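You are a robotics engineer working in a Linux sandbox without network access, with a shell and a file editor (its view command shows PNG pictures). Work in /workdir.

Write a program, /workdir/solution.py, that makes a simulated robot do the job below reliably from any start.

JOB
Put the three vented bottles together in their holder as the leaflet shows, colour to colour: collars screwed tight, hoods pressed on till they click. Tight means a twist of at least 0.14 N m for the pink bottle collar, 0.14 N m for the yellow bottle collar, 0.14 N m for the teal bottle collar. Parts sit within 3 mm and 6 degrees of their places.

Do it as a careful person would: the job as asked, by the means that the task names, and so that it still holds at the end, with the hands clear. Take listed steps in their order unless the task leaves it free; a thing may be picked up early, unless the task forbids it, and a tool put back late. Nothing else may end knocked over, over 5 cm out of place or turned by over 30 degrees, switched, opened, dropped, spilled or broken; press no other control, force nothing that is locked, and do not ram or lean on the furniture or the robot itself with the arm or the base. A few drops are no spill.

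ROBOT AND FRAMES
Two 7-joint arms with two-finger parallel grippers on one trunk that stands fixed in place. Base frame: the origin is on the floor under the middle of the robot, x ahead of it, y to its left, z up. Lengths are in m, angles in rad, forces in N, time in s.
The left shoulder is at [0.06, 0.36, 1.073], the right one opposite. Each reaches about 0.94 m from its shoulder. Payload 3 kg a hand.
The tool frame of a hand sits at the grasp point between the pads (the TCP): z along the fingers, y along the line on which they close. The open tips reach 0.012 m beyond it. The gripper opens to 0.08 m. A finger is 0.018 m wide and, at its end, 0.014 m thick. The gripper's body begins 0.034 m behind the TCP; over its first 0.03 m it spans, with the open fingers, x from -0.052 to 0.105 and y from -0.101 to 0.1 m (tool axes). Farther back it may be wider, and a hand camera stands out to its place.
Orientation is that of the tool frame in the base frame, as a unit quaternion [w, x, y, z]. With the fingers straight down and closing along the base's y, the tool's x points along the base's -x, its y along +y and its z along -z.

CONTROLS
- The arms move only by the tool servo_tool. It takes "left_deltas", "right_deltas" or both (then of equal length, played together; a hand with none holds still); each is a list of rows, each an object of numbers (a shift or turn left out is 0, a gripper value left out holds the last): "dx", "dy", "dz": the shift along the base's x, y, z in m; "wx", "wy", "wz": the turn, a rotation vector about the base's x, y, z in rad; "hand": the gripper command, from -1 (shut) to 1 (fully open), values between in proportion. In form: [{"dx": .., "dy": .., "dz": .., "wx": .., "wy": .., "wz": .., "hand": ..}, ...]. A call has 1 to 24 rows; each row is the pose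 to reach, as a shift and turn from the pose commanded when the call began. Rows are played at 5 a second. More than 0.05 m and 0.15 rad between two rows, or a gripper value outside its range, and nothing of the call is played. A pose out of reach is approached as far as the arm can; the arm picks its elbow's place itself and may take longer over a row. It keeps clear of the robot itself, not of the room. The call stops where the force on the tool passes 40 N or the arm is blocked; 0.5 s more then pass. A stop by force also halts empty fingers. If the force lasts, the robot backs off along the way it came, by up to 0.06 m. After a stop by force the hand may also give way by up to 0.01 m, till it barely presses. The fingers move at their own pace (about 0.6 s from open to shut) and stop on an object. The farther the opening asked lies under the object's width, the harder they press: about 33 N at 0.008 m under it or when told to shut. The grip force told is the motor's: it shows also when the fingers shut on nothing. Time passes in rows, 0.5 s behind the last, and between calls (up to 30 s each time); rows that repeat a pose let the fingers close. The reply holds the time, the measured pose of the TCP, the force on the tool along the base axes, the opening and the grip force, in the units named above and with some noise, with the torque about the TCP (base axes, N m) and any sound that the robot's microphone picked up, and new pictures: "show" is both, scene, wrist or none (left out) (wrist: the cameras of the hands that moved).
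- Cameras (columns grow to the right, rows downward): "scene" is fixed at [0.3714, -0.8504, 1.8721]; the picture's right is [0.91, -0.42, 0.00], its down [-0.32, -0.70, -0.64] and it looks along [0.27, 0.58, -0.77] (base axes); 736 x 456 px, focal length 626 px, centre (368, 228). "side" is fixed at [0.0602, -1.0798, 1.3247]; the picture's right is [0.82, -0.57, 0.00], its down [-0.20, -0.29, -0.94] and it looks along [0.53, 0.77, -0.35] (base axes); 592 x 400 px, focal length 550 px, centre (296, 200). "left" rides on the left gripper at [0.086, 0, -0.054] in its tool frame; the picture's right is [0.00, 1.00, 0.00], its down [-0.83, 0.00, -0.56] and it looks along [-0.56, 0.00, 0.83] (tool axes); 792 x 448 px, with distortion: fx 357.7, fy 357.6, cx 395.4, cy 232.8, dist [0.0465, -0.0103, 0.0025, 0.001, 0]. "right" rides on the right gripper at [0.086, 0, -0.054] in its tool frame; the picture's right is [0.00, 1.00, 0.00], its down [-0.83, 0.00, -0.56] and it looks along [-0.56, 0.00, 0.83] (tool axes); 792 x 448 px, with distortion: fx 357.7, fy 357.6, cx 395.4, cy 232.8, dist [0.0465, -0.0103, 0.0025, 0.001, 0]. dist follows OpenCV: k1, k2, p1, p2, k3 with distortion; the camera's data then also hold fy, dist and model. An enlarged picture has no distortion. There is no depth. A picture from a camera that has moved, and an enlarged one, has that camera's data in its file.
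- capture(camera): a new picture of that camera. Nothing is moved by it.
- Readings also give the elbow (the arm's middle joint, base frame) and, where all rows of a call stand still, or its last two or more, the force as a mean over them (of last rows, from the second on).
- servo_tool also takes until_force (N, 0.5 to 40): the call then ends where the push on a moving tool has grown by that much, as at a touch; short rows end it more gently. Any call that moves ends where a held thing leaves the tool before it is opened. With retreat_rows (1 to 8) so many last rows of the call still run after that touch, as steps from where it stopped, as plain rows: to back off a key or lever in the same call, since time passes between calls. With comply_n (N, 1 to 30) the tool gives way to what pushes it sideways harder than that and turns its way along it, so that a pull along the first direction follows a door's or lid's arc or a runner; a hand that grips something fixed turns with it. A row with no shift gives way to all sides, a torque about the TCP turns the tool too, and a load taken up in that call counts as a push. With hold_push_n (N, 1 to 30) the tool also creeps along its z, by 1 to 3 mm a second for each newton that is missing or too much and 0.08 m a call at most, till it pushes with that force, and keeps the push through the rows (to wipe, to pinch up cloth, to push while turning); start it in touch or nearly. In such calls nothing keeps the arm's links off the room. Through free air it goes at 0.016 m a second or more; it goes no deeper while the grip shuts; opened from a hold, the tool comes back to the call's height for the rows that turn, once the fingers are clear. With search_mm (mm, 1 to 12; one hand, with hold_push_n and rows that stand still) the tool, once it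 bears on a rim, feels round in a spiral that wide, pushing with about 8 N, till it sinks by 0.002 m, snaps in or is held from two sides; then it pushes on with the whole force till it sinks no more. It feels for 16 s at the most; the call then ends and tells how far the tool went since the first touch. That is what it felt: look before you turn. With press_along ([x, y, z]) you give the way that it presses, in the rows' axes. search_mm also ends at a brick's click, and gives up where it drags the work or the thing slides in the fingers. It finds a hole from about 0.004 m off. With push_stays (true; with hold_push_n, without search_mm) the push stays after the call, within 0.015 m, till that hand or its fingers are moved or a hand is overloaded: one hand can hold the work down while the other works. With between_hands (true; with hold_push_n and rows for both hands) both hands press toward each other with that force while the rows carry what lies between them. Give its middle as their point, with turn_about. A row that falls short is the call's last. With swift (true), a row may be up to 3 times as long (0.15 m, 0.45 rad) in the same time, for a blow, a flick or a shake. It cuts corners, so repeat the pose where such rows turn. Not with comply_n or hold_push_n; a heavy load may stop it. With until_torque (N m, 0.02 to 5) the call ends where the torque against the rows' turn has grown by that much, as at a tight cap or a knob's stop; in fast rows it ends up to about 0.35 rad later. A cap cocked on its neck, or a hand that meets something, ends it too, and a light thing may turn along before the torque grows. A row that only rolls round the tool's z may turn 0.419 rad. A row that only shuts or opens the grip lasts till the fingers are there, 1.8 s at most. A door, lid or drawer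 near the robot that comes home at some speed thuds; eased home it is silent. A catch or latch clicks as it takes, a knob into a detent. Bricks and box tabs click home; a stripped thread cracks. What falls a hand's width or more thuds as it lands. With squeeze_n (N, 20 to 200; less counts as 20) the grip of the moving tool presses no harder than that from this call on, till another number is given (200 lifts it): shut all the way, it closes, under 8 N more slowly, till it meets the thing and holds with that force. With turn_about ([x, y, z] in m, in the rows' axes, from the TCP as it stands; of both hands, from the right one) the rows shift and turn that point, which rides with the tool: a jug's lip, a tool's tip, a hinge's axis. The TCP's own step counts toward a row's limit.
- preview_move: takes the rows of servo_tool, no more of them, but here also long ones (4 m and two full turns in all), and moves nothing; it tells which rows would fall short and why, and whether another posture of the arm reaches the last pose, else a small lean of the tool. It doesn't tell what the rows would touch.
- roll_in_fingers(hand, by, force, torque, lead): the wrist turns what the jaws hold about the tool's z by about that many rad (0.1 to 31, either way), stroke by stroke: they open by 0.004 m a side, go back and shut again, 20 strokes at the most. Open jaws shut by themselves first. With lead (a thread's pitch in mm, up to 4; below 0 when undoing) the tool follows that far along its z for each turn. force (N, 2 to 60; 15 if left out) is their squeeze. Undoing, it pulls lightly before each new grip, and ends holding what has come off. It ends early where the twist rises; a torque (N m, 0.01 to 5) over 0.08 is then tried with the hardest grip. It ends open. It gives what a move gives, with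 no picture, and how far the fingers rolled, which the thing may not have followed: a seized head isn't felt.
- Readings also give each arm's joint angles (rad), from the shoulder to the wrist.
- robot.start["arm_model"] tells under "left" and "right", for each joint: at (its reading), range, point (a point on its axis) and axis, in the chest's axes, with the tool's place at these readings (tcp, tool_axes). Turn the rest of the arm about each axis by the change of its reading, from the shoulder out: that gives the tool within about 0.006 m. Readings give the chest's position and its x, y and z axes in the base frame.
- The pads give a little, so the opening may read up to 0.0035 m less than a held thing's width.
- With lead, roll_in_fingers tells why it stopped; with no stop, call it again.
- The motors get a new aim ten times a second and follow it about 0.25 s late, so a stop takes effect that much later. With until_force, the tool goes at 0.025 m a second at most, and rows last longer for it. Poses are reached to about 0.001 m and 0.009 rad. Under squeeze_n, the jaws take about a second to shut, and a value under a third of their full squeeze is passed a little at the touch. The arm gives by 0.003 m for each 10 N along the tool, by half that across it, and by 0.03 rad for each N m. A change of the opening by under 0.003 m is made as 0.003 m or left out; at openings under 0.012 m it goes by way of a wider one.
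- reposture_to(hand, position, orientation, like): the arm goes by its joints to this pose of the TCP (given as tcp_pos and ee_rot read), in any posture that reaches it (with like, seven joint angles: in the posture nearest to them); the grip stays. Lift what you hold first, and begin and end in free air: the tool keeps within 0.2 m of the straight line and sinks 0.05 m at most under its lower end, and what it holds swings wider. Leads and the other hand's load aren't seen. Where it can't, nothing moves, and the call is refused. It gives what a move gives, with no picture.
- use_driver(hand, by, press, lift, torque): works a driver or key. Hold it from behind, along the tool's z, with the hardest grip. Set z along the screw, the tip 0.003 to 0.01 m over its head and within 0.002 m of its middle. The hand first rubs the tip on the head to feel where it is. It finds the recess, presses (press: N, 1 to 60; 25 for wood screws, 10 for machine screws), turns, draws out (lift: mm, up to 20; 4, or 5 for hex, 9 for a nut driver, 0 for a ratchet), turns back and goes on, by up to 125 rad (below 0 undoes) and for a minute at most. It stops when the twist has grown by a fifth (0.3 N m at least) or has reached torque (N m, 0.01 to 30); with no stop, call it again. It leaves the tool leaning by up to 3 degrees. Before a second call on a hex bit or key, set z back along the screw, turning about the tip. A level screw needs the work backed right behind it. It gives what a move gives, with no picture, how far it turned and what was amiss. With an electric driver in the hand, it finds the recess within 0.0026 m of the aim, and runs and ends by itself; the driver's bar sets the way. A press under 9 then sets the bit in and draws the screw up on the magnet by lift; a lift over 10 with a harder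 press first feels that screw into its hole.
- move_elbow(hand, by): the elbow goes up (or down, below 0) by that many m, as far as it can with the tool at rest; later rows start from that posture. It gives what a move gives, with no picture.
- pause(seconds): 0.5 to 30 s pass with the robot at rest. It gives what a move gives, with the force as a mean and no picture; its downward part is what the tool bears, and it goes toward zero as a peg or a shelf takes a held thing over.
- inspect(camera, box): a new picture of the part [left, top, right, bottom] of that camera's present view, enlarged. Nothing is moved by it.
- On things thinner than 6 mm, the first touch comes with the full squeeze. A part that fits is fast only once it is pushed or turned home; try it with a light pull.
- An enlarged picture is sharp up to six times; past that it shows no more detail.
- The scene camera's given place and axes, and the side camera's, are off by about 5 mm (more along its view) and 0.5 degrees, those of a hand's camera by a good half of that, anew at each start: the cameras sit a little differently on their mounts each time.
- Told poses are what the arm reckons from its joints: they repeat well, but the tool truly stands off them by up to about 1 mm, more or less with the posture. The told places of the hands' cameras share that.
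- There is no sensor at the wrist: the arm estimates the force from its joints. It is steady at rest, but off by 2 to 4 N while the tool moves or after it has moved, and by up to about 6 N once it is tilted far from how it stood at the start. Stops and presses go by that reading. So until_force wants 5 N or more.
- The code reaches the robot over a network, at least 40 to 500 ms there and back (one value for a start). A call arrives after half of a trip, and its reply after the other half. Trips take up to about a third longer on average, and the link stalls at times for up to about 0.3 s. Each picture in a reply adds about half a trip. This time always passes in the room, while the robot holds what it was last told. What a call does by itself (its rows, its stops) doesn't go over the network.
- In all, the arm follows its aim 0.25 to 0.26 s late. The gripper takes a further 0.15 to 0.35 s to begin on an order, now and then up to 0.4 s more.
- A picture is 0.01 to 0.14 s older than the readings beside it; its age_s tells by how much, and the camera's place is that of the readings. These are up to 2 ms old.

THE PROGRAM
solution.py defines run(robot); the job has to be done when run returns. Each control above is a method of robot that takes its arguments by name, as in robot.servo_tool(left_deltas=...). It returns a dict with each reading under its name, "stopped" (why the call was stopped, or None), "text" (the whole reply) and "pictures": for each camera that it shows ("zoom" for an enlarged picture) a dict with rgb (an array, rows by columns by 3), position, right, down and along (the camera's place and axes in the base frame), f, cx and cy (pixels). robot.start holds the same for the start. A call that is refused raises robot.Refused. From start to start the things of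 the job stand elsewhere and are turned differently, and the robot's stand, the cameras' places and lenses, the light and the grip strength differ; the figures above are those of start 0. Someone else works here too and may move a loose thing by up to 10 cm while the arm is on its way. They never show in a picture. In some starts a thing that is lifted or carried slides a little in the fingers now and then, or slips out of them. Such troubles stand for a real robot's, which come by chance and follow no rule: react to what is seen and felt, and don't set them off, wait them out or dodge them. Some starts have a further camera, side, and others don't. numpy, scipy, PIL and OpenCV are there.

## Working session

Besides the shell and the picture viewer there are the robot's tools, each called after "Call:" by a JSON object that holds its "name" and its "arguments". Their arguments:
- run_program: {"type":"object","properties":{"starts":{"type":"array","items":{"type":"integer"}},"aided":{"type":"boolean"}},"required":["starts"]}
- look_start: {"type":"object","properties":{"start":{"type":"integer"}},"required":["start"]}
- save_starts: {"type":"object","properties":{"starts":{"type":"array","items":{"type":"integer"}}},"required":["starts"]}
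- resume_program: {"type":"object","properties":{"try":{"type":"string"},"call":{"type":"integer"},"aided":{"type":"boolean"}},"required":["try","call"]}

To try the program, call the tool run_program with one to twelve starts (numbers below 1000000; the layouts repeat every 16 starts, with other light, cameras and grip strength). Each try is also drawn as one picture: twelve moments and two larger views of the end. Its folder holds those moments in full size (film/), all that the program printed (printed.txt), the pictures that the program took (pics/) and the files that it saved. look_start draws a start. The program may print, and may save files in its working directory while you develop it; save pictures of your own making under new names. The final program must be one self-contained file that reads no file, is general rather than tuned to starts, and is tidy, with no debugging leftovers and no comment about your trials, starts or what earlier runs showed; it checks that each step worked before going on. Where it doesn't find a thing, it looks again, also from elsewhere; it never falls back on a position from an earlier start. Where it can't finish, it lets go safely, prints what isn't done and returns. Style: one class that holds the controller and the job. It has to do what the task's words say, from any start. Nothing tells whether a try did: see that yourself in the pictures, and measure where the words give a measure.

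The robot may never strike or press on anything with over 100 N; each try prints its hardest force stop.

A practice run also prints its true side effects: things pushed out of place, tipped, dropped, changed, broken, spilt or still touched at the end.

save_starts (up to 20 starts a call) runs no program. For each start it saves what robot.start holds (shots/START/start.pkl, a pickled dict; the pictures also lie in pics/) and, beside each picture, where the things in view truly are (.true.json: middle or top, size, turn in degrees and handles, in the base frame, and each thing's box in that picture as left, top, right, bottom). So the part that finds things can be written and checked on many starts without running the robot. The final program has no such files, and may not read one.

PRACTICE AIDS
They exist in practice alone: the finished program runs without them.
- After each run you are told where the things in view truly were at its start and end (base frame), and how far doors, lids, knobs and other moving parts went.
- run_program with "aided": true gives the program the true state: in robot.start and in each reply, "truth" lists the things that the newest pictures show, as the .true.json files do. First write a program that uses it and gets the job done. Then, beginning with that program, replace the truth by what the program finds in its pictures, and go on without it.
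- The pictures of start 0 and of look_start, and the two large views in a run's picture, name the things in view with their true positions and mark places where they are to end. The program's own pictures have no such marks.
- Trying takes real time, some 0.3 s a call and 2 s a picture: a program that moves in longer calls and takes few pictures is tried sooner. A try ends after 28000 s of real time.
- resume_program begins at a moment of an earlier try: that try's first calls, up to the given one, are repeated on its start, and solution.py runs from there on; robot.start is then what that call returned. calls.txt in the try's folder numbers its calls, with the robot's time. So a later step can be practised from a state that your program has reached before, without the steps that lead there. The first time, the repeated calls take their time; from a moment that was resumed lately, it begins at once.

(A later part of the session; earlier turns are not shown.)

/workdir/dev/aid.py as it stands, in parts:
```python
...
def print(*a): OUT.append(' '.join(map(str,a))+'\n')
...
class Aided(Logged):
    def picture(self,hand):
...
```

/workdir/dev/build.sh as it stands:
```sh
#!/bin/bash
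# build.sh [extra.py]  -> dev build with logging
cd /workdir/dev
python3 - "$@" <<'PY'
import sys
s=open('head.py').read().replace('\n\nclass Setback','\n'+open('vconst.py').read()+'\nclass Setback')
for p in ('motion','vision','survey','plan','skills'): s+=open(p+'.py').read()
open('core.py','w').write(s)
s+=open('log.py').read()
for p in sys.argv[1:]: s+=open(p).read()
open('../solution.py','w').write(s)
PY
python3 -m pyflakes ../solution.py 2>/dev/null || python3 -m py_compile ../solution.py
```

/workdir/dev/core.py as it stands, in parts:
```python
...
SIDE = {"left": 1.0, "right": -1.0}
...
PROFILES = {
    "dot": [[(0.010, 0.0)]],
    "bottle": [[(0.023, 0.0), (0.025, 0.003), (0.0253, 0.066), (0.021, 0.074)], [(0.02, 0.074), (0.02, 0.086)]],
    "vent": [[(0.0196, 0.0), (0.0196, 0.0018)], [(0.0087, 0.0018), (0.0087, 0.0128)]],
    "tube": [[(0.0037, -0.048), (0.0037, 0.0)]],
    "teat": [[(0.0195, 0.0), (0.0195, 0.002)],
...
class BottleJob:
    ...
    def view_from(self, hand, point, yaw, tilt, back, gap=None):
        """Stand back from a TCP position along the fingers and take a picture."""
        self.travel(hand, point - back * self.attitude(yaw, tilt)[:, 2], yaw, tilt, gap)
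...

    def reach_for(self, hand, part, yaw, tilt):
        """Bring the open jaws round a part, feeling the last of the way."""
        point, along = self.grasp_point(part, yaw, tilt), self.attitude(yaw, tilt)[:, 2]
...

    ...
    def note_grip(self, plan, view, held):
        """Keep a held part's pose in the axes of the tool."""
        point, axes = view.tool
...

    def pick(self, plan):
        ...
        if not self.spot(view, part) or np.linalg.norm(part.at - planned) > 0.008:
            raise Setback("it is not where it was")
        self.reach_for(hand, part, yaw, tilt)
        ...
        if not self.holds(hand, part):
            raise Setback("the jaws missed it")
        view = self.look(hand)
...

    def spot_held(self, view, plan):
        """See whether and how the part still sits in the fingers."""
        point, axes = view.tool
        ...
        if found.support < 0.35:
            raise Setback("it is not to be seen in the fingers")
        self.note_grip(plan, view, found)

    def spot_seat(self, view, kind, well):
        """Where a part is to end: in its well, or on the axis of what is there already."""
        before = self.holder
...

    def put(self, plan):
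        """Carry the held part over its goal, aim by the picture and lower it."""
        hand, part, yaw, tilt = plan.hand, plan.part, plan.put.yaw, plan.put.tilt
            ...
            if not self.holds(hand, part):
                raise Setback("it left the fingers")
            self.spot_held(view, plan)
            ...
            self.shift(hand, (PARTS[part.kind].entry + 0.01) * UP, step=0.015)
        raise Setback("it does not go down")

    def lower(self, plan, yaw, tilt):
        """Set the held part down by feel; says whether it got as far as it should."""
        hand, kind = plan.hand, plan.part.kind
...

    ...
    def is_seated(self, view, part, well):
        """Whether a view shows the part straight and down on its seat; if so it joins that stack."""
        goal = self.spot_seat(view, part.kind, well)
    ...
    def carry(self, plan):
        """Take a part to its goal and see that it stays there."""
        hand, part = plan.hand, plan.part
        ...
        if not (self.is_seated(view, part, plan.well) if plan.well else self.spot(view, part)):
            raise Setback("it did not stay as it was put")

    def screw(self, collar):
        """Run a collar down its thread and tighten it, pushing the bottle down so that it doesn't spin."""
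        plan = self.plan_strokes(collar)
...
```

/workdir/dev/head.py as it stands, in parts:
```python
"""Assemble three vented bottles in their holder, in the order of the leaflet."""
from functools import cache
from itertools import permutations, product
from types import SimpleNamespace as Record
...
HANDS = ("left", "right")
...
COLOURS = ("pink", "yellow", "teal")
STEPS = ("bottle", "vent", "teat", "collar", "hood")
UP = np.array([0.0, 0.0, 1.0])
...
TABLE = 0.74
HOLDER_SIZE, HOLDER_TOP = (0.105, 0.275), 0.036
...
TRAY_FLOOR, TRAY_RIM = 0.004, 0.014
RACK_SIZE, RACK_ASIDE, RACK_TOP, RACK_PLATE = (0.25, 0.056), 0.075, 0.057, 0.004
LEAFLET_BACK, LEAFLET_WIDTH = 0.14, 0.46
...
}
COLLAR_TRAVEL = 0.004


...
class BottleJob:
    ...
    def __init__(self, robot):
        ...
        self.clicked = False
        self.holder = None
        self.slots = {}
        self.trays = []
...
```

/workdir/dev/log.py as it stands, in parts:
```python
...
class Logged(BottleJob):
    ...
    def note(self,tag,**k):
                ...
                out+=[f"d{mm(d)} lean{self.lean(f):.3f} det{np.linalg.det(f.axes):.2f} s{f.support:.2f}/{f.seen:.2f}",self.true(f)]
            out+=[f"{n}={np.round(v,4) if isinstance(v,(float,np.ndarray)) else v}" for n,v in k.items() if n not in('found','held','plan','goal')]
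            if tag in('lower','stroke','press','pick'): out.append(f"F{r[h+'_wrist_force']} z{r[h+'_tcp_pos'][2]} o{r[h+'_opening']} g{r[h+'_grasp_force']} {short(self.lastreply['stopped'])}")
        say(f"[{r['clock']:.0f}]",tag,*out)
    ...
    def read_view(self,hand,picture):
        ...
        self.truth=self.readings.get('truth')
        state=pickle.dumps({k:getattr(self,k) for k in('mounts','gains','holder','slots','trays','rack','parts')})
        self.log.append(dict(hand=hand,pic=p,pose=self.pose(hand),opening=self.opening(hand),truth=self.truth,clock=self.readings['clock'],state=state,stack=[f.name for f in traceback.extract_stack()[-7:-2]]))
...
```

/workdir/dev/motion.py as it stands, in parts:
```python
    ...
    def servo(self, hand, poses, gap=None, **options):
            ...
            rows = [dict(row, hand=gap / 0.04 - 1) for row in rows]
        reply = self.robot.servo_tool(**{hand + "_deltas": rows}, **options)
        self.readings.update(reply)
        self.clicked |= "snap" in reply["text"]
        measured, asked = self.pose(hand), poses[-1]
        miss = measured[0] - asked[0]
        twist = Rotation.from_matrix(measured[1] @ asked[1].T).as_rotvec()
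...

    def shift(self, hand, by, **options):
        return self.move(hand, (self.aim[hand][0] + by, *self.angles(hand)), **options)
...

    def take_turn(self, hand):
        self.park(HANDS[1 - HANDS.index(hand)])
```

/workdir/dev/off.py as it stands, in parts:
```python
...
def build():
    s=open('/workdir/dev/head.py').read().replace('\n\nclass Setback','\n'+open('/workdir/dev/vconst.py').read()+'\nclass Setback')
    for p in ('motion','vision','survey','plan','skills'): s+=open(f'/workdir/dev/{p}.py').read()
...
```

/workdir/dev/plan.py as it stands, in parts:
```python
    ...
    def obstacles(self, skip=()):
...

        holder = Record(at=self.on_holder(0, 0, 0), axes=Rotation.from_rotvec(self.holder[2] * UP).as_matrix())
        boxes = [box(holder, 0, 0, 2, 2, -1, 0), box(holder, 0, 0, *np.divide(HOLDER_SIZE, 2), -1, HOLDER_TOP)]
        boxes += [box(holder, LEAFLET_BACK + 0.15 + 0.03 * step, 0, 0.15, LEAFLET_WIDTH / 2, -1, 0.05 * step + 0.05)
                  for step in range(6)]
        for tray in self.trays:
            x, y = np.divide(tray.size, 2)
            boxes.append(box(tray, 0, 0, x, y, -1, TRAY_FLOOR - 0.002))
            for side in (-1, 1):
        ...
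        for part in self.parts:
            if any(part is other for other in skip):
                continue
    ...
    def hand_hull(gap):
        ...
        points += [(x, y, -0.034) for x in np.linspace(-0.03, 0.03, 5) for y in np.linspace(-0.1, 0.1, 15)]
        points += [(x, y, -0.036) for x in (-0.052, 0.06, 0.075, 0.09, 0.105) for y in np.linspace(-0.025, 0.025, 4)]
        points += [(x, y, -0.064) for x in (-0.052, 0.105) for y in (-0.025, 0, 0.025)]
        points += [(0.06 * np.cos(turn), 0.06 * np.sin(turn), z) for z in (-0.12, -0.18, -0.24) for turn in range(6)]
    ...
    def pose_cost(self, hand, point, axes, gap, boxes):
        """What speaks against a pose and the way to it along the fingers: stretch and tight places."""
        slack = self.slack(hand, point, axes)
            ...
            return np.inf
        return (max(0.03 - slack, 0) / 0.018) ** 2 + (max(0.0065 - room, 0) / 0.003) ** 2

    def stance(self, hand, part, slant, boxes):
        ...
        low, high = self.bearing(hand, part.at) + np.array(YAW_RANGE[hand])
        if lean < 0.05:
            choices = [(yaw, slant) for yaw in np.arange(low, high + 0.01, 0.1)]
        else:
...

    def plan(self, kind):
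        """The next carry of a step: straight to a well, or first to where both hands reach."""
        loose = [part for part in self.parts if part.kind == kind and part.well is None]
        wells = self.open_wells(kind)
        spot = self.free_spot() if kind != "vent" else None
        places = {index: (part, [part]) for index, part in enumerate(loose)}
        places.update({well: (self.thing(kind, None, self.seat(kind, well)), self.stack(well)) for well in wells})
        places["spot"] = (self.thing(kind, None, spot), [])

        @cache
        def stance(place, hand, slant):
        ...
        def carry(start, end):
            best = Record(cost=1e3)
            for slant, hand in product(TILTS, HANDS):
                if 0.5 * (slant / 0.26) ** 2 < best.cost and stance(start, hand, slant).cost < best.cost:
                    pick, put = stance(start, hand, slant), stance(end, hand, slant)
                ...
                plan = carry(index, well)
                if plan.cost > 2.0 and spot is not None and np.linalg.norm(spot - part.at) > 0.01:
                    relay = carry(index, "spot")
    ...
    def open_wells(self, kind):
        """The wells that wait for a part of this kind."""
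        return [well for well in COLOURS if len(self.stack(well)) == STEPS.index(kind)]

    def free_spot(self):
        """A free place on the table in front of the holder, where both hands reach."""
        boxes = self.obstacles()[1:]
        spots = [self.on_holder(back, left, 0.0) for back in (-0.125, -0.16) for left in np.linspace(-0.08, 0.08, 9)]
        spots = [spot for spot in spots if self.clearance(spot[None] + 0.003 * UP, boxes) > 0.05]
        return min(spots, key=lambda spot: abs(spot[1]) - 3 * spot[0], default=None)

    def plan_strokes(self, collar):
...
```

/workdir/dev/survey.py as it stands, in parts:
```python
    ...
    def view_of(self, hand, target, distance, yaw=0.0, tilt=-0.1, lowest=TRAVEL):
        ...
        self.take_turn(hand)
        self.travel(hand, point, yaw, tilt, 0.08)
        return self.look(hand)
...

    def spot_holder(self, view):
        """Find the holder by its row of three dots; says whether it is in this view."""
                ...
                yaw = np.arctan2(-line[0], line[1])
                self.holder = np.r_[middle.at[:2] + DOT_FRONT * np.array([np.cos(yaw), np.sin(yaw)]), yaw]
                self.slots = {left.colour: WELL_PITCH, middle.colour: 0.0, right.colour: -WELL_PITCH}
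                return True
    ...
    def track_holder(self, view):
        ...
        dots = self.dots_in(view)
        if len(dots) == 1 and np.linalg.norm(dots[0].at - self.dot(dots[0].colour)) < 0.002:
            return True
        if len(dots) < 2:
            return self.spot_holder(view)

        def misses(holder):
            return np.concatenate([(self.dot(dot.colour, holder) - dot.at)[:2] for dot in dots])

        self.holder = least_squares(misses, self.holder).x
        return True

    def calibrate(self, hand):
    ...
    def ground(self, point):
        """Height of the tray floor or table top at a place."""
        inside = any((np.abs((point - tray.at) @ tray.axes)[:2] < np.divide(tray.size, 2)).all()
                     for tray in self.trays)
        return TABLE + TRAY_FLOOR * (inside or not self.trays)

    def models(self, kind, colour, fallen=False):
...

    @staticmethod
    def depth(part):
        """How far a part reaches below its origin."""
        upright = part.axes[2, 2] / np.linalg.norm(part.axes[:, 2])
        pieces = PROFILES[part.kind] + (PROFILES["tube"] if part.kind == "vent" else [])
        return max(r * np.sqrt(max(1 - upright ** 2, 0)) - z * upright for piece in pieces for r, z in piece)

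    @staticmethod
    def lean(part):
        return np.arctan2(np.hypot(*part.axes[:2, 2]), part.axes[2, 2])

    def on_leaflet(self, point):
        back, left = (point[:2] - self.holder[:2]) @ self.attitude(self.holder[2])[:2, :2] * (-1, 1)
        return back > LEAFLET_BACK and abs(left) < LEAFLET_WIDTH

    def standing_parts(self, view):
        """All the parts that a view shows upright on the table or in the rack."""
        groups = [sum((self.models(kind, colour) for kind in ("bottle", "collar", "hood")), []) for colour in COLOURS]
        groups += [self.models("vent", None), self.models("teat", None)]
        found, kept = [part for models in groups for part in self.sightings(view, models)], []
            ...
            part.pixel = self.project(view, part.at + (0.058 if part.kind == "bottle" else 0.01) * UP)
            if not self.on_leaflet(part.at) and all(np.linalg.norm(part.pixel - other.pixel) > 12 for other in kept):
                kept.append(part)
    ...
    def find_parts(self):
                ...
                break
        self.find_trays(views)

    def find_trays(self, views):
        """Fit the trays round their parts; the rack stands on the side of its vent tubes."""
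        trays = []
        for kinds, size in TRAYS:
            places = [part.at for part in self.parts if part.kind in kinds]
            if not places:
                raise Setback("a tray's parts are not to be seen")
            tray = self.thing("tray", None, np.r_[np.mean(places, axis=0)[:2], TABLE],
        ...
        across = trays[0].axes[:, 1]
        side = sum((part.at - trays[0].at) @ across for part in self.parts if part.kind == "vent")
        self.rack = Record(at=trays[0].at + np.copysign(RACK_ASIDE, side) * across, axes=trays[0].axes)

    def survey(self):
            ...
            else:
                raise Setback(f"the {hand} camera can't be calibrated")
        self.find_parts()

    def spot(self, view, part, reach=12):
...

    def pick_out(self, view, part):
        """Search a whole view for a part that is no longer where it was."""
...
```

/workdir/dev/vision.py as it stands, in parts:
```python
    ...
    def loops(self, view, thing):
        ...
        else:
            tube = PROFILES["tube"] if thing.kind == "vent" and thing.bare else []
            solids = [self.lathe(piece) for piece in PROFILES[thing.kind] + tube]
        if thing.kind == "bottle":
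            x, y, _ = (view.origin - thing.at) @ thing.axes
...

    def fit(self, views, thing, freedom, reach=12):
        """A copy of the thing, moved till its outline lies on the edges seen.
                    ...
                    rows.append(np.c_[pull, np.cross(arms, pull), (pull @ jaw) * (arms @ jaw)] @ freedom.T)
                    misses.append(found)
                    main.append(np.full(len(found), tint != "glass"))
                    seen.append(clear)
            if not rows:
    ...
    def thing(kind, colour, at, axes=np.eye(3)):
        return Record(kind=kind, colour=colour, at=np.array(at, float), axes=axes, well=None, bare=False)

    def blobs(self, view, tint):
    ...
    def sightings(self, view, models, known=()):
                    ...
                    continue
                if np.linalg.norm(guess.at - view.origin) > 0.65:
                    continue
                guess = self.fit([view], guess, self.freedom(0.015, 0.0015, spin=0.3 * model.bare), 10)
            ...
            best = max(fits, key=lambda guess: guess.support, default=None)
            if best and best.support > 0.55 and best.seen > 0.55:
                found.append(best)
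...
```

```bash
cd /workdir/dev; mkdir -p v1; cp head.py motion.py vision.py survey.py plan.py skills.py v1/; python3 - <<'EOF'
def edit(f,pairs):
    s=open(f).read()
    for a,b in pairs:
        assert s.count(a)==1,(f,a,s.count(a))
        s=s.replace(a,b)
    open(f,'w').write(s)
edit('head.py',[
("RACK_SIZE, RACK_ASIDE, RACK_TOP, RACK_PLATE = (0.25, 0.056), 0.075, 0.057, 0.004","RACK_SIZE, RACK_TOP, RACK_PLATE, RACK_PITCH = (0.25, 0.056), 0.057, 0.004, 0.085"),
("COLLAR_TRAVEL = 0.004\n","# How far a collar runs down its thread, in m and in rad.\nCOLLAR_TRAVEL, COLLAR_TURN = 0.004, 9.2\n# How often the job turns to one part before it gives that part up.\nTRIES = 14\n"),
("        self.holder = None\n","        self.load = None\n        self.bad_poses = []\n        self.holder = self.layout = None\n"),
])
edit('motion.py',[
("""        reply = self.robot.servo_tool(**{hand + "_deltas": rows}, **options)
""","""        try:
            reply = self.robot.servo_tool(**{hand + "_deltas": rows}, **options)
        except self.robot.Refused as refusal:
            raise Setback(str(refusal)) from refusal
"""),
("""    def shift(self, hand, by""","""    def arrive(self, hand, *goals, **options):
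        \"\"\"Move through goals; a last one that is blocked or out of reach is noted as a bad pose.\"\"\"
        stopped = self.move(hand, *goals, **options)
        (point, yaw, tilt), (there, axes) = goals[-1], self.pose(hand)
        if stopped or np.linalg.norm(there - point) > 0.004 or np.trace(axes.T @ self.attitude(yaw, tilt)) < 2.997:
            self.bad_poses.append((hand, point, self.attitude(yaw, tilt)))
            raise Setback(stopped or "the arm fell short")

    def shift(self, hand, by"""),
("""    def take_turn(self, hand):
""","""    def take_turn(self, hand):
        self.busy = hand
"""),
])
edit('head.py',[("        self.load = None\n","        self.busy, self.load = HANDS[0], None\n")])
edit('vision.py',[
("""            tube = PROFILES["tube"] if thing.kind == "vent" and thing.bare else []
            solids = [self.lathe(piece) for piece in PROFILES[thing.kind] + tube]
""","""            solids = [self.lathe(piece) for piece in PROFILES[thing.kind]]
        if thing.kind == "vent" and thing.bare:
            solids.append(self.lathe(PROFILES["tube"][0]))
        if thing.kind == "hood" and thing.well:
            drop = PARTS["hood"].seat - PARTS["collar"].seat + COLLAR_TRAVEL
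            solids.append(self.lathe(PROFILES["collar"][0]) - drop * UP)
"""),
("""    def fit(self, views""","""    def behind_rack(self, view, points):
        \"\"\"Which of the points the rack's plate hides from a view.\"\"\"
        if self.rack is None:
            return np.zeros(len(points), bool)
        share = (TABLE + RACK_TOP - RACK_PLATE / 2 - points[:, 2:]) / (view.origin[2] - points[:, 2:])
        crossing = (points + share * (view.origin - points) - self.rack.at) @ self.rack.axes
        return (share[:, 0] > 0.01) & (np.abs(crossing[:, :2]) < np.divide(RACK_SIZE, 2) + 0.003).all(axis=1)

    def fit(self, views"""),
("""                    misses.append(found)
""","""                    hidden = self.behind_rack(view, spots)
                    misses.append(np.where(hidden, np.nan, found))
"""),
("seen.append(clear)","seen.append(clear & ~hidden)"),
("""        return Record(kind=kind, colour=colour, at=np.array(at, float), axes=axes, well=None, bare=False)
""","""        \"\"\"A thing at a pose. well: the stack that it is on; fast: it is home there;
        bare: it is held or lies, so that all of it shows; astray: its place is in doubt.\"\"\"
        return Record(kind=kind, colour=colour, at=np.array(at, float), axes=axes,
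                      well=None, fast=False, bare=False, astray=False, tries=0)
"""),
("""                if np.linalg.norm(guess.at - view.origin) > 0.65:
""","""                if np.linalg.norm(guess.at - view.origin) > 0.65 or not (guess.kind == "dot" or self.can_rest(guess)):
"""),
("best.seen > 0.55","best.seen > 0.5"),
])
edit('survey.py',[
("self.travel(hand, point, yaw, tilt, 0.08)","self.travel(hand, point, yaw, tilt, None if self.load else 0.08)"),
("""    def spot_holder(self, view):""","""    def place_holder(self, holder):
        \"\"\"Note where the holder is; what stands in it goes along.\"\"\"
        for part in self.parts:
            if part.well:
                slot = WELL_BACK, self.slots[part.well], 0.0
                part.at = part.at + self.on_holder(*slot, holder) - self.on_holder(*slot)
        self.holder = holder

    def spot_holder(self, view):"""),
("""                self.holder = np.r_[middle.at[:2] + DOT_FRONT * np.array([np.cos(yaw), np.sin(yaw)]), yaw]
""","""                self.place_holder(np.r_[middle.at[:2] + DOT_FRONT * np.array([np.cos(yaw), np.sin(yaw)]), yaw])
"""),
("""        if len(dots) == 1 and np.linalg.norm(dots[0].at - self.dot(dots[0].colour)) < 0.002:
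            return True
        if len(dots) < 2:
            return self.spot_holder(view)

        def misses(holder):
            return np.concatenate([(self.dot(dot.colour, holder) - dot.at)[:2] for dot in dots])

        self.holder = least_squares(misses, self.holder).x
        return True
""","""        if not dots or len(dots) == 1 and np.linalg.norm(dots[0].at - self.dot(dots[0].colour)) > 0.006:
            return self.spot_holder(view)

        def misses(holder):
            return np.concatenate([(self.dot(dot.colour, holder) - dot.at)[:2] for dot in dots]
                                  + [0.02 * (holder - self.holder)[2:]])

        self.place_holder(least_squares(misses, self.holder).x)
        return True
"""),
("""    def on_leaflet(self, point):
        back, left = (point[:2] - self.holder[:2]) @ self.attitude(self.holder[2])[:2, :2] * (-1, 1)
        return back > LEAFLET_BACK and abs(left) < LEAFLET_WIDTH
""","""    @staticmethod
    def footing(place):
        \"\"\"A frame on the table top, from x, y and yaw.\"\"\"
        return Record(at=np.r_[place[:2], TABLE], axes=Rotation.from_rotvec(place[2] * UP).as_matrix())

    @staticmethod
    def is_over(point, frame, size):
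        return (np.abs((point - frame.at) @ frame.axes)[:2] < np.divide(size, 2)).all()

    def can_rest(self, part):
        \"\"\"Whether something bears a part at this pose; the leaflet's drawings don't count.\"\"\"
        back, left, _ = (part.at - self.layout.at) @ self.layout.axes
        if back > LEAFLET_BACK and abs(left) < LEAFLET_WIDTH / 2 + 0.6 * back:
            return False
        foot = part.at[2] - self.depth(part) - TABLE
        if foot > RACK_TOP - 0.008:
            return self.is_over(part.at, self.rack, RACK_SIZE)
        return self.is_over(part.at, self.footing(self.holder), HOLDER_SIZE) == (foot > HOLDER_TOP - 0.008)
"""),
("""        inside = any((np.abs((point - tray.at) @ tray.axes)[:2] < np.divide(tray.size, 2)).all()
                     for tray in self.trays)
        return TABLE + TRAY_FLOOR * (inside or not self.trays)
""","""        return TABLE + TRAY_FLOOR * any(self.is_over(point, tray, tray.size) for tray in self.trays)
"""),
("if not self.on_leaflet(part.at) and all(","if all("),
("""        self.find_trays(views)

""","""        self.find_trays(views)
        for (kinds, _), tray in zip(TRAYS, self.trays):
            for kind, (index, colour) in product(kinds, enumerate(COLOURS)):
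                colour = None if kind in ("vent", "teat") else colour
                if sum((part.kind, part.colour) == (kind, colour) for part in self.parts) <= (0 if colour else index):
                    self.parts.append(self.thing(kind, colour, tray.at))
                    self.parts[-1].astray = True

"""),
("""        side = sum((part.at - trays[0].at) @ across for part in self.parts if part.kind == "vent")
        self.rack = Record(at=trays[0].at + np.copysign(RACK_ASIDE, side) * across, axes=trays[0].axes)
""","""        sides = [(part.at - trays[0].at) @ across for part in self.parts if part.kind == "vent"]
        if not sides:
            raise Setback("the vent tubes are not to be seen")
        side = np.median(sides)
        self.rack = Record(at=trays[0].at + side * across, axes=trays[0].axes * (-np.sign(side), -np.sign(side), 1))
"""),
("the rack stands on the side of its vent tubes.","the rack runs through its vent tubes, its y toward the open tray."),
("""camera can't be calibrated")
""","""camera can't be calibrated")
        self.layout = self.footing(self.holder)
"""),
])
s=open('survey.py').read()
s=s[:s.index('    def pick_out')]+'''    def candidates(self, view, part):
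        """Where a view may show a part that is no longer where it was: upright first, then fallen."""
        known = [self.project(view, self.dot(colour)) for colour in COLOURS]
        for other in self.parts:
            if not other.astray and self.tint_of(other) == self.tint_of(part):
                height = 0.058 if other.kind == "bottle" else 0.01
                known.append(self.project(view, other.at + height * other.axes[:, 2]))
        upright = self.models(part.kind, part.colour)
        yield from (guess for guess in self.sightings(view, upright, known) if guess.support > 0.75)
        guesses = self.sightings(view, upright + self.models(part.kind, part.colour, fallen=True), known)
        yield from sorted(guesses, key=lambda guess: -guess.support)

    def view_under_rack(self, point, swing):
        """Look under the rack's plate from the open side of its tray."""
        x, y, _ = -self.rack.axes[:, 1]
        return self.view_of(self.nearer(self.rack.at), point, 0.33, np.arctan2(y, x) + swing, 0.5)

    def nearer(self, point):
        return min(HANDS, key=lambda hand: np.linalg.norm(self.shoulder[hand] - point))

    def confirm(self, view, guess):
        """Check a sighting from another side, and refine it by both views."""
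        yaw = self.angles(view.hand)[0]
        for swing in (0.6, -0.6):
            if self.way_out(guess):
                second = self.view_under_rack(guess.at + 0.015 * UP, swing / 2)
            else:
                second = self.view_of(view.hand, guess.at + 0.015 * UP, 0.24, np.clip(yaw, -0.5, 0.5) + swing)
            found = Record(**vars(guess))
            if self.spot(second, found) and np.linalg.norm(found.at - guess.at) < 0.01:
                freedom = self.freedom(0.005, 0.002, 0.05, 0.1) if guess.bare else self.freedom(0.005)
                return self.fit([view, second], found, freedom, 8)
        return None

    def search_views(self, point):
        """Views round a place, under the rack and then all over the table."""
        point = np.r_[point[:2], TABLE + 0.02]
        yield self.view_of(self.nearer(point), point, 0.3)
        if np.linalg.norm(point - self.rack.at) < 0.25:
            yield self.view_under_rack(self.rack.at + 0.015 * UP, 0.0)
        for yaw in (0.9, -0.9):
            yield self.view_of(self.nearer(point), point, 0.28, yaw)
        for (back, yaw), left in product(((-0.06, 0.0), (0.08, 0.6), (-0.1, -0.6)), (0.3, 0.0, -0.3)):
            target = self.layout.at + self.layout.axes @ (back, left * np.copysign(1, point[1]), 0.02)
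            yield self.view_of(self.nearer(target), target, 0.4, yaw)

    def relocate(self, part):
        """Search for a part, starting from its last known place."""
        for view in self.search_views(part.at):
            self.track_holder(view)
            for guess in islice(self.candidates(view, part), 3):
                found = self.confirm(view, guess)
                self.note("guess", found=found or guess, goal=guess.at, ok=bool(found), at=guess.at)
                if found:
                    part.at, part.axes, part.bare, part.astray = found.at, found.axes, found.bare, False
                    return True
        return False

'''
open('survey.py','w').write(s)
edit('head.py',[("import permutations, product","import islice, permutations, product")])
edit('plan.py',[
("""        holder = Record(at=self.on_holder(0, 0, 0), axes=Rotation.from_rotvec(self.holder[2] * UP).as_matrix())
""","""        holder = self.footing(self.holder)
"""),
("""        boxes += [box(holder, LEAFLET_BACK + 0.15 + 0.03 * step, 0, 0.15, LEAFLET_WIDTH / 2, -1, 0.05 * step + 0.05)
                  for step in range(6)]
""","""        boxes += [box(self.layout, LEAFLET_BACK + 0.12 + 0.03 * step, 0, 0.15, LEAFLET_WIDTH / 2, -1, 0.05 * step)
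                  for step in range(1, 7)]
"""),
("box(tray, 0, 0, x, y, -1, TRAY_FLOOR - 0.002)","box(tray, 0, 0, x, y, -1, TRAY_FLOOR - 0.001)"),
("            if any(part is other for other in skip):","            if part.astray or any(part is other for other in skip):"),
("""        points += [(x, y, -0.036) for x in (-0.052, 0.06, 0.075, 0.09, 0.105) for y in np.linspace(-0.025, 0.025, 4)]
""","""        points += [(x, 0, -0.034) for x in np.linspace(-0.025, 0.025, 11)]
        points += [(x, y, z) for x, z in ((-0.052, -0.043), (0.06, -0.036), (0.075, -0.036), (0.09, -0.036),
                                          (0.105, -0.036)) for y in np.linspace(-0.025, 0.025, 4)]
"""),
("""        return (max(0.03 - slack, 0) / 0.018) ** 2 + (max(0.0065 - room, 0) / 0.003) ** 2
""","""        failures = sum(hand == other and np.linalg.norm(point - there) < 0.03 and np.trace(axes.T @ turned) > 2.9
                       for other, there, turned in self.bad_poses)
        return (max(0.03 - slack, 0) / 0.018) ** 2 + (max(0.0065 - room, 0) / 0.003) ** 2 + 3 * failures
"""),
("What speaks against a pose and the way to it along the fingers: stretch and tight places.","What speaks against a pose and the way to it along the fingers: stretch, tight places, failures."),
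("        if lean < 0.05:\n","        if lean < 0.15:\n"),
("""    def plan(self, kind):
        \"\"\"The next carry of a step: straight to a well, or first to where both hands reach.\"\"\"
        loose = [part for part in self.parts if part.kind == kind and part.well is None]
        wells = self.open_wells(kind)
        spot = self.free_spot() if kind != "vent" else None
""","""    def plan(self, loose):
        \"\"\"The next carry for these parts of a kind: straight to a well, or first to a place in between.\"\"\"
        kind = loose[0].kind
        wells, spot = self.open_wells(kind), self.free_spot(kind)
"""),
("""        places["spot"] = (self.thing(kind, None, spot), [])
""","""        places["spot"] = (self.thing(kind, None, spot), [])
        covered = [index for index, part in enumerate(loose) if self.way_out(part)]
"""),
("""            best = Record(cost=1e3)
            for slant, hand in product(TILTS, HANDS):
""","""            best = Record(cost=NO_WAY)
            for slant, hand in product(TILTS, () if start in covered else HANDS):
"""),
("if plan.cost > 2.0 and spot is not None and np.linalg.norm(spot - part.at) > 0.01:","if plan.cost > 2.0 and np.linalg.norm(spot - part.at) > 0.01:"),
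("""        return [well for well in COLOURS if len(self.stack(well)) == STEPS.index(kind)]
""","""        return [well for well in COLOURS
                if [part.fast for part in self.stack(well)] == [True] * STEPS.index(kind)]
"""),
("""    def free_spot(self):
        \"\"\"A free place on the table in front of the holder, where both hands reach.\"\"\"
        boxes = self.obstacles()[1:]
        spots = [self.on_holder(back, left, 0.0) for back in (-0.125, -0.16) for left in np.linspace(-0.08, 0.08, 9)]
        spots = [spot for spot in spots if self.clearance(spot[None] + 0.003 * UP, boxes) > 0.05]
        return min(spots, key=lambda spot: abs(spot[1]) - 3 * spot[0], default=None)
""","""    def free_spot(self, kind):
        \"\"\"Where a part can wait: a vent in an empty hole of the rack, the others where both hands reach.\"\"\"
        if kind == "vent":
            holes = [self.rack.at + self.rack.axes @ (step * RACK_PITCH, 0, RACK_TOP) for step in (0, -1, 1)]
            return min(holes, key=lambda hole: sum(np.linalg.norm(part.at - hole) < 0.03 and not part.astray
                                                   for part in self.parts))
        boxes = self.obstacles()[1:]
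        spots = [self.layout.at + self.layout.axes @ (back, left, 0)
                 for back in (-0.125, -0.16) for left in np.linspace(-0.08, 0.08, 9)]
        return min(spots, key=lambda spot: abs(spot[1]) - 3 * spot[0]
                   - 100 * min(self.clearance(spot[None] + 0.003 * UP, boxes[boxes[:, 7] > TABLE + 0.004]), 0.05))

    def way_out(self, part):
        \"\"\"How far a part has to come out from under the rack's plate before it can be lifted.\"\"\"
        radius = max(radius for radius, _, _ in PARTS[part.kind].bulk)
        if part.at[2] > TABLE + 0.03 or not self.is_over(part.at, self.rack, np.add(RACK_SIZE, (0, 2 * radius + 0.006))):
            return 0.0
        return RACK_SIZE[1] / 2 + radius + 0.007 - (part.at - self.rack.at) @ self.rack.axes[:, 1]

    def plan_draw(self, part):
        \"\"\"How to pinch a part under the rack's plate, as low and as short of its axis as need be.\"\"\"
        boxes, out, best = self.obstacles([part]), self.rack.axes[:, 1], Record(cost=np.inf)
        hand, shape = self.nearer(part.at), PARTS[part.kind]
        for swing, tilt, sink, short, rest in product(
                (0, 0.15, -0.15, 0.3, -0.3, 0.5, -0.5), np.radians([0, -15, -30, -40, -46, -52, -56, -59, -62]),
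                np.arange(0, 0.0141, 0.002), np.arange(0, 0.0081, 0.002), (0, 0.01)):
            cost = abs(swing) + 0.5 * abs(tilt) + 100 * sink + 300 * short + 50 * rest
            if cost < best.cost and rest < self.way_out(part) - 0.008:
                yaw = self.unwind(hand, part.at, np.arctan2(out[1], out[0]) + swing)
                point = self.grasp_point(part, yaw, tilt) - sink * UP + short * out
                way, gap = (self.way_out(part) - rest) * out, max(shape.gap, 0.042 if sink else 0.0)
                for place in (point, point + way + 0.002 * UP):
                    if cost < best.cost:
                        cost += self.pose_cost(hand, place, self.attitude(yaw, tilt), gap, boxes)
                if cost < best.cost:
                    best = Record(cost=cost, hand=hand, point=point, yaw=yaw, tilt=tilt, gap=gap, way=way)
        if best.cost == np.inf:
            raise Setback("no hand reaches it under the rack")
        return best
"""),
])
edit('head.py',[("TRIES = 14\n","TRIES = 14\n# The cost of a plan that can't be carried out.\nNO_WAY = 1e3\n")])
EOF
cat > skills.py <<'EOF'
    # ------------------------------------------------------------------ skills

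    def holds(self, hand, part):
        low, high = PARTS[part.kind].held
        return low < self.opening(hand) < high and self.readings[hand + "_grasp_force"] > 3

    def view_from(self, hand, point, yaw, tilt, back, gap=None):
        """Stand back from a TCP position along the fingers and take a picture."""
        self.travel(hand, point - back * self.attitude(yaw, tilt)[:, 2], yaw, tilt, gap)
        return self.look(hand)

    def reach_in(self, hand, point, yaw, tilt):
        """Bring the open jaws round a part, feeling the last of the way."""
        self.arrive(hand, (point - 0.04 * self.attitude(yaw, tilt)[:, 2], yaw, tilt))
        self.arrive(hand, (point, yaw, tilt), step=0.005, until_force=7)

    def let_go(self, hand, gap):
        """Open the jaws and draw the fingers back."""
        self.jaws(hand, min(max(gap, self.opening(hand) + 0.008), 0.08))
        self.load = None
        self.shift(hand, -0.07 * self.aim[hand][1][:, 2], step=0.02)

    def note_grip(self, plan, view, held):
        """Keep a held part's pose in the axes of the tool."""
        point, axes = view.tool
        plan.offset, plan.turn = axes.T @ (held.at - point), axes.T @ held.axes

    def pick(self, plan):
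        """Close in on a part by the pictures, grip it, see how it sits in the fingers and lift it."""
        hand, part, yaw, tilt = plan.hand, plan.part, plan.pick.yaw, plan.pick.tilt
        shape, planned = PARTS[part.kind], part.at.copy()
        for back in (0.085, 0.04):
            view = self.view_from(hand, self.grasp_point(part, yaw, tilt), yaw, tilt, back, shape.gap)
            if not self.spot(view, part) or np.linalg.norm(part.at - planned) > 0.008:
                raise Setback("it is not where it was")
        self.reach_in(hand, self.grasp_point(part, yaw, tilt), yaw, tilt)
        self.jaws(hand, 0.0, squeeze_n=shape.squeeze)
        if not self.holds(hand, part):
            raise Setback("the jaws missed it")
        view = self.look(hand)
        jaw = view.tool[1][:, 1]
        held = self.thing(part.kind, part.colour, part.at - jaw * (jaw @ (part.at - view.tool[0])), part.axes)
        if part.kind == "teat":
            held.axes = (np.eye(3) + min(self.opening(hand) / 0.0098 - 1, 0) * np.outer(jaw, jaw)) @ held.axes
        found = self.fit([view], held, self.freedom(0.001, lean=0.003, squash=0.05), 10)
        self.note_grip(plan, view, found if found.support > 0.4 else held)
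        self.note("pick", found=found, held=held, plan=plan)
        self.load = plan
        stopped = self.shift(hand, 0.012 * UP, step=0.006)
        if stopped:
            raise Setback(stopped)

    def spot_held(self, view, plan):
        """See whether and how the part still sits in the fingers."""
        point, axes = view.tool
        held = self.thing(plan.part.kind, plan.part.colour, point + axes @ plan.offset, axes @ plan.turn)
        held.bare = True
        slides = np.zeros((6, 7))
        slides[:3, :3] = (axes * (0.002, 0.0005, 0.002)).T
        slides[3, :6] = 0.04 * np.r_[np.cross(axes[:, 1], held.at - point), axes[:, 1]]
        slides[4, :6] = 0.005 * np.r_[np.cross(axes[:, 0], held.at - point), axes[:, 0]]
        slides[5, 6] = 0.004
        found = self.fit([view], held, slides, 12)
        if found.support < 0.6 or np.linalg.norm(found.at - held.at) > 0.002:
            again = self.fit([view], self.fit([view], held, slides * np.c_[[4, 1, 4, 5, 4, 1]], 40), slides, 8)
            found = max(found, again, key=lambda fit: fit.support)
        self.note("held", found=found, held=held, plan=plan)
        if found.support < 0.35:
            raise Setback("it is not to be seen in the fingers")
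        self.note_grip(plan, view, found)

    def spot_seat(self, view, kind, well):
        """Where a part is to end: in its well, or on the axis of what is there already."""
        expected = self.seat(kind, well)
        if not self.track_holder(view) and not self.track_holder(self.view_of(view.hand, self.dot(well), 0.27)):
            self.find_holder()
        goal, stack = self.seat(kind, well), self.stack(well)
        if np.linalg.norm(goal - expected) > 0.01:
            raise Setback("the holder is not where it was")
        if stack:
            base = next(part for part in stack if part.kind == ("collar" if kind == "hood" else "bottle"))
            found = self.fit([view], base, self.freedom(0.001), 6)
            if found.support > 0.4 and np.linalg.norm((found.at - goal)[:2]) < 0.003:
                base.at = found.at
            goal[:2] = base.at[:2]
        return goal

    def put(self, plan):
        """Carry the held part over its goal, aim by the picture and lower it."""
        hand, part, yaw, tilt = plan.hand, plan.part, plan.put.yaw, plan.put.tilt
        for _ in range(4):
            point = plan.goal - self.attitude(yaw, tilt) @ plan.offset
            rise = max(TABLE + TRAVEL - point[2], 0.08)
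            back = rise / np.cos(tilt / 2)
            view = self.view_from(hand, point + max(rise - 0.01 - back * np.cos(tilt), 0) * UP, yaw, tilt, back)
            if not self.holds(hand, part):
                raise Setback("it left the fingers")
            self.spot_held(view, plan)
            if plan.well:
                plan.goal = self.spot_seat(view, part.kind, plan.well)
            upright = np.arctan2(-plan.turn[0, 2], -plan.turn[2, 2])
            if abs(upright - tilt) > 0.025:
                tilt = np.clip(upright, -1.1, 1.1)
            if self.lower(plan, yaw, tilt):
                return
            self.shift(hand, (PARTS[part.kind].entry + 0.01) * UP, step=0.015)
        raise Setback("it does not go down")

    def lower(self, plan, yaw, tilt, beyond=0.004):
        """Set the held part down by feel; says whether it got as far as it should."""
        hand, kind = plan.hand, plan.part.kind
        point = plan.goal - self.attitude(yaw, tilt) @ plan.offset
        entry = point + (PARTS[kind].entry + 0.008) * UP
        self.arrive(hand, (np.r_[point[:2], max(self.aim[hand][0][2], entry[2])], yaw, tilt), (entry, yaw, tilt))
        self.clicked = False
        self.move(hand, (point - beyond * UP, yaw, tilt), step=0.005, until_force=6)
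        short = self.pose(hand)[0][2] - point[2]
        self.note("lower", short=short, plan=plan)
        if not self.holds(hand, plan.part):
            raise Setback("it left the fingers")
        return short < {"teat": 0.013, "bottle": 0.025}.get(kind, 0.003) if plan.well else short < 0.004

    def press(self, hand):
        """Push the held hood down till it clicks: with a rising steady force, then with firmer strokes."""
        for push in (9, 16, 23, 30, 30):
            if not self.clicked:
                self.servo(hand, [self.aim[hand]] * 5, 0.0, hold_push_n=push, press_along=[0, 0, -1], squeeze_n=200)
                self.note("press", push=push, clicked=self.clicked)
        for step in (0.0015, 0.003):
            if not self.clicked:
                self.shift(hand, 0.002 * UP)
                self.shift(hand, -0.022 * UP, step=step, until_force=34)
                self.note("press", step=step, clicked=self.clicked)
        return self.clicked

    def is_seated(self, view, part, well):
        """Whether a view shows the part straight and down on its seat; if so it joins that stack."""
        model = self.thing(part.kind, part.colour, self.spot_seat(view, part.kind, well))
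        model.well = well
        found = self.fit([view], model, self.freedom(0.002, 0.001, 0.03), 12)
        self.note("seated", found=found, goal=model.at)
        if (found.support < 0.45 or np.linalg.norm((found.at - model.at)[:2]) > 0.0025
                or abs(found.at[2] - model.at[2]) > 0.0025 or self.lean(found) > 0.09):
            return False
        part.at, part.axes, part.well = np.r_[found.at[:2], model.at[2]], np.eye(3), well
        part.bare = part.astray = False
        part.fast, part.turned = part.kind not in ("collar", "hood"), 0.0
        return True

    def carry(self, plan):
        """Take a part to its goal and see that it stays there."""
        hand, part = plan.hand, plan.part
        self.take_turn(hand)
        part.astray = True
        self.pick(plan)
        self.put(plan)
        part.at, part.axes, part.bare = plan.goal, np.eye(3), False
        part.clicked = bool(plan.well) and part.kind == "hood" and self.press(hand)
        self.let_go(hand, PARTS[part.kind].gap)
        view = self.look(hand)
        if not (self.is_seated(view, part, plan.well) if plan.well else self.spot(view, part)):
            raise Setback("it did not stay as it was put")
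        part.astray = False

    def draw_out(self, part):
        """Slide a part out from under the rack's plate."""
        plan = self.plan_draw(part)
        self.note("draw", **vars(plan))
        hand, yaw, tilt = plan.hand, plan.yaw, plan.tilt
        self.take_turn(hand)
        part.astray = True
        self.travel(hand, plan.point - 0.085 * self.attitude(yaw, tilt)[:, 2], yaw, tilt, plan.gap)
        self.reach_in(hand, plan.point, yaw, tilt)
        self.jaws(hand, 0.0, squeeze_n=20)
        self.note("pinch")
        if self.opening(hand) < 0.002:
            raise Setback("the jaws missed it")
        self.move(hand, (plan.point + 0.1 * plan.way + 0.001 * UP, yaw, tilt),
                  (plan.point + plan.way + 0.002 * UP, yaw, tilt), step=0.005, until_force=12)
        part.at = part.at + (self.pose(hand)[0] - plan.point) * (1, 1, 0)
        self.note("pinch")
        self.let_go(hand, plan.gap)
        part.astray = not self.spot(self.look(hand), part, 16)

    def press_again(self, hood):
        """Take hold of a hood that sits on its collar without having clicked, and press it home."""
        if not hood.clicked:
            boxes = self.obstacles(self.stack(hood.well))
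            stances = [(self.stance(hand, hood, tilt, boxes), hand) for hand in HANDS for tilt in TILTS[:5]]
            stance, hand = min(stances, key=lambda option: option[0].cost)
            if stance.cost == np.inf:
                raise Setback("no hand reaches it")
            yaw, tilt, gap = stance.yaw, stance.tilt, PARTS["hood"].gap
            self.take_turn(hand)
            view = self.view_from(hand, self.grasp_point(hood, yaw, tilt), yaw, tilt, 0.08, gap)
            hood.at = self.spot_seat(view, "hood", hood.well)
            self.reach_in(hand, self.grasp_point(hood, yaw, tilt), yaw, tilt)
            self.jaws(hand, 0.0, squeeze_n=200)
            self.clicked = False
            hood.clicked = self.holds(hand, hood) and self.press(hand)
            self.let_go(hand, gap)
        hood.fast = hood.clicked

    def stroke(self, hand, around, end, firm):
        """Turn the held collar toward a yaw under a push; gives the turn made and whether the twist stopped it."""
        for force in (5, 11, 17) if firm else (4, 8):
            push = dict(hold_push_n=force, press_along=[0, 0, -1])
            self.servo(hand, [self.aim[hand]] * 2, **push)
        start = self.angles(hand)[0]
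        yaws = np.linspace(start, end, int((start - end) / (0.09 if firm else 0.14)) + 2)[1:25]
        drift = self.aim[hand][0] - around(start)[0]
        poses = [(point + drift, self.attitude(yaw, tilt)) for point, yaw, tilt in map(around, yaws)]
        stopped = self.servo(hand, poses, until_torque=0.24 if firm else 0.5, **push)["stopped"]
        return start - self.angles(hand)[0], "torque" in (stopped or "")

    def screw(self, collar):
        """Run a collar down its thread and tighten it, pushing the bottle down so that it doesn't spin."""
        plan = self.plan_strokes(collar)
        hand, tilt, gap = plan.hand, plan.tilt, PARTS["collar"].gap
        self.note("strokes", plan=plan)
        self.take_turn(hand)
        middle = np.clip(0.0, plan.end, plan.start)
        view = self.view_from(hand, self.grasp_point(collar, middle, tilt), middle, tilt, 0.07, gap)
        target = self.thing("collar", collar.colour, self.spot_seat(view, "collar", collar.well) - 0.001 * UP)

        def around(yaw):
            return self.grasp_point(target, yaw, tilt), yaw, tilt

        self.arrive(hand, (around(plan.start)[0] - 0.07 * self.attitude(plan.start, tilt)[:, 2], plan.start, tilt))
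        self.reach_in(hand, *around(plan.start))
        self.jaws(hand, 0.0, squeeze_n=200)
        stops, limit, tight = 0, collar.turned + 17, False
        for _ in range(40):
            if tight or collar.turned > limit:
                break
            if self.angles(hand)[0] - plan.end < 0.45 or not self.holds(hand, collar):
                self.jaws(hand, gap)
                self.arrive(hand, *[around(yaw) for yaw in np.linspace(self.angles(hand)[0], plan.start, 8)[1:]])
                self.jaws(hand, 0.0, squeeze_n=200)
            if not self.holds(hand, collar):
                raise Setback("the jaws missed it")
            turn, stopped = self.stroke(hand, around, plan.end, firm=collar.turned > 6.5)
            collar.turned += turn
            stops = (stops + 1 if turn < 0.4 else 1) if stopped else 0
            tight = stops >= (2 if collar.turned > COLLAR_TURN else 6)
            self.note("stroke", turned=collar.turned, stops=stops)
        self.let_go(hand, gap)
        view = self.view_from(hand, self.grasp_point(target, middle, tilt), middle, tilt, 0.07)
        goal = self.spot_seat(view, "collar", collar.well) - COLLAR_TRAVEL * UP
        found = self.fit([view], self.thing("collar", collar.colour, goal), self.freedom(0.0005, 0.003, 0.02), 12)
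        self.note("screwed", found=found, goal=goal)
        collar.at = np.r_[found.at[:2], goal[2]]
        collar.fast = tight and found.support > 0.45 and found.at[2] - goal[2] < 0.0025

    # ----------------------------------------------------------------- the job

    def free_hand(self):
        """After a setback: set down what the working hand still holds, and draw it back."""
        hand, plan = self.busy, self.load
        if plan:
            part, hand = plan.part, plan.hand
            if self.holds(hand, part):
                plan.goal, plan.well = self.free_spot(part.kind), None
                tilt = np.clip(np.arctan2(-plan.turn[0, 2], -plan.turn[2, 2]), -1.0, 0.5)
                with suppress(Setback):
                    self.take_turn(hand)
                    self.travel(hand, np.r_[plan.goal[:2], TABLE + TRAVEL], 0.0, tilt)
                    self.lower(plan, 0.0, tilt, beyond=0.02)
            part.at = self.aim[hand][0].copy()
        if plan or self.aim[hand][0][2] < TABLE + TRAVEL - 0.02:
            self.let_go(hand, PARTS[plan.part.kind].gap if plan else 0.0)

    def find_again(self, part):
        """Find a part whose place is in doubt: on a stack near by, or anywhere else."""
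        for well in self.open_wells(part.kind):
            seat = self.seat(part.kind, well)
            if np.linalg.norm((part.at - seat)[:2]) < 0.045:
                for yaw in (0.0, 0.5):
                    view = self.view_of(self.nearer(seat), seat, 0.17, yaw * np.sign(seat[1]), 0.1)
                    if part.colour in (None, well) and self.is_seated(view, part, well):
                        return
                model = self.thing(part.kind, part.colour, seat + 0.004 * UP)
                found = self.fit([view], model, self.freedom(0.006, 0.006, 0.2), 30)
                found = found.support > 0.5 and self.confirm(view, found)
                if found:
                    part.at, part.axes, part.bare, part.astray = found.at, found.axes, False, False
                    return
        if not self.relocate(part):
            part.tries += TRIES // 2

    def waiting(self, kind):
        """The parts of a kind that still have to be, and can be, worked on."""
        wells = self.open_wells(kind)
        return [part for part in self.parts if part.kind == kind and not part.fast and part.tries < TRIES
                and (part.well or any(part.colour in (None, well) for well in wells))]

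    def advance(self, parts):
        """Do the next thing for one of the waiting parts."""
        part = max(parts, key=lambda part: (part.astray, bool(part.well)))
        plan = None if part.astray or part.well else self.plan(parts)
        part = plan.part if plan else part
        part.tries += 1
        if part.astray:
            self.find_again(part)
        elif part.well:
            (self.screw if part.kind == "collar" else self.press_again)(part)
        elif self.way_out(part):
            self.draw_out(part)
        elif plan.cost < NO_WAY:
            self.note("plan", plan=plan)
            self.carry(plan)
        else:
            self.note("plan", plan=plan)
            part.astray, part.tries = True, part.tries + 2

    def run(self):
        try:
            self.survey()
            self.note("survey")
            for kind in STEPS:
                while parts := self.waiting(kind):
                    try:
                        self.advance(parts)
                    except Setback as trouble:
                        self.note("SETBACK", why=str(trouble)[:90])
                        self.free_hand()
        except Setback as trouble:
            print("Stopped:", trouble)
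        for hand in HANDS:
            with suppress(Setback):
                self.park(hand)
        for well in COLOURS:
            missing = STEPS[sum(part.fast for part in self.stack(well)):]
            print(f"{well} bottle:", "not done: " + ", ".join(missing) if missing else "done")
EOF
python3 - <<'EOF'
s=open('/workdir/dev/head.py').read()
s=s.replace("from functools","from contextlib import suppress\nfrom functools"); open('/workdir/dev/head.py','w').write(s)
s=open('/workdir/dev/vision.py').read()
s=s.replace("well=None, fast=False, bare=False, astray=False, tries=0)","well=None, fast=False, bare=False, astray=False, clicked=False, turned=0.0, tries=0)"); open('/workdir/dev/vision.py','w').write(s)
s=open('/workdir/dev/log.py').read()
s=s.replace("('mounts','gains','holder','slots','trays','rack','parts')","('mounts','gains','holder','slots','trays','rack','parts','layout')").replace("if tag in('lower','stroke','press','pick')","if tag in('lower','stroke','press','pick','pinch')").replace("k.items() if n not in('found','held','plan','goal')","k.items() if n not in('found','held','plan','goal','way')")
open('/workdir/dev/log.py','w').write(s)
EOF
./build.sh; grep -n "" ../runs/013_start3/calls.txt | sed -n '150,172p' | cut -c1-110
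```

```text
150:150 303.4 s capture
151:151 305.5 s servo_tool
152:152 308.5 s servo_tool
153:153 309.1 s capture
154:154 311.1 s servo_tool
155:155 313.2 s servo_tool
156:156 314.8 s servo_tool
157:157 316.6 s servo_tool
158:158 317.1 s capture
159:159 320.4 s servo_tool
160:160 321.1 s capture
161:161 322.9 s servo_tool
162:162 326.4 s servo_tool
163:163 328.6 s servo_tool
164:164 330.2 s servo_tool
165:165 332.0 s servo_tool
166:166 334.3 s servo_tool
167:167 334.9 s capture
168:168 338.3 s servo_tool
169:169 339.0 s capture
170:170 343.5 s servo_tool
171:171 344.0 s capture
172:172 347.5 s servo_tool
```

```bash
cd /workdir/dev; cat > mkresume.py <<'EOF'
# mkresume.py RUN clock > extra : class Resumed with the state of the last picture before that time
import sys,base64; from util import *
L=[l for l in getlog(sys.argv[1]) if l['clock']<=float(sys.argv[2])]
print(f'''
import base64
STATE=pickle.loads(base64.b64decode({base64.b64encode(L[-1]['state'])!r}))
class Resumed(Logged):
    def __init__(self,robot):
        robot.start.setdefault('arm_model',{{h:{{'point':[[0.06,0.36*SIDE[h],0]]}} for h in HANDS}})
        robot.start.setdefault('chest position',[0,0,1.073])
        super().__init__(robot); self.__dict__.update(STATE)
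        if self.layout is None:
            self.layout=self.footing(self.holder)
            if (self.trays[0].at-self.rack.at)@self.rack.axes[:,1]<0: self.rack.axes=self.rack.axes*(-1,-1,1)
            for p in self.parts: p.__dict__.update(fast=bool(p.well),astray=False,clicked=False,turned=0.0,tries=0)
    def survey(self): pass
JOB=Resumed
''')
EOF
python3 mkresume.py 013_start3 322 > x_res.py
cat > x_draw.py <<'EOF'
class Draw(Resumed):
    def run(self):
        teat=next(p for p in self.parts if p.kind=='teat' and not p.well); teat.astray=True
        for depth,along in ((None,0),(0.022,0.04),(0.028,0.08),(0.032,0.02)):
            if depth:
                h='right'; out=self.rack.axes[:,1]; yaw=self.unwind(h,teat.at,np.arctan2(out[1],out[0])); tilt=-1.047
                self.view_from(h,self.grasp_point(teat,0,0),0,0,0.07,0.028); self.spot(self.look(h),teat)
                p=self.grasp_point(teat,yaw,tilt)-0.0105*UP+0.002*out
                self.travel(h,p-0.085*self.attitude(yaw,tilt)[:,2],yaw,tilt,0.042); self.move(h,(p,yaw,tilt),step=0.005,until_force=7)
                self.jaws(h,0.0,squeeze_n=20); self.note('pinch')
                goal=self.rack.at+self.rack.axes@(along,0.028-depth,0); d=(goal-teat.at)*(1,1,0)
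                s=self.move(h,(p+0.001*UP+d-out*(d@out),yaw,tilt),(p+0.001*UP+d,yaw,tilt),step=0.005,until_force=8); self.note('pinch')
                self.let_go(h,0.042); teat.astray=True; say('PUSHED',depth,s)
            for _ in range(5):
                try:
                    if teat.astray: self.find_again(teat); say('found',teat.astray,teat.at.round(4),self.true(teat),'depth',round(0.028-(teat.at-self.rack.at)@self.rack.axes[:,1],4))
                    elif self.way_out(teat): self.draw_out(teat); say('drawn',teat.astray,teat.at.round(4),self.true(teat))
                    else: break
                except Setback as e: say('SETBACK',e); self.free_hand()
JOB=Draw
EOF
./build.sh x_res.py x_draw.py
```

```text
(no output)
```

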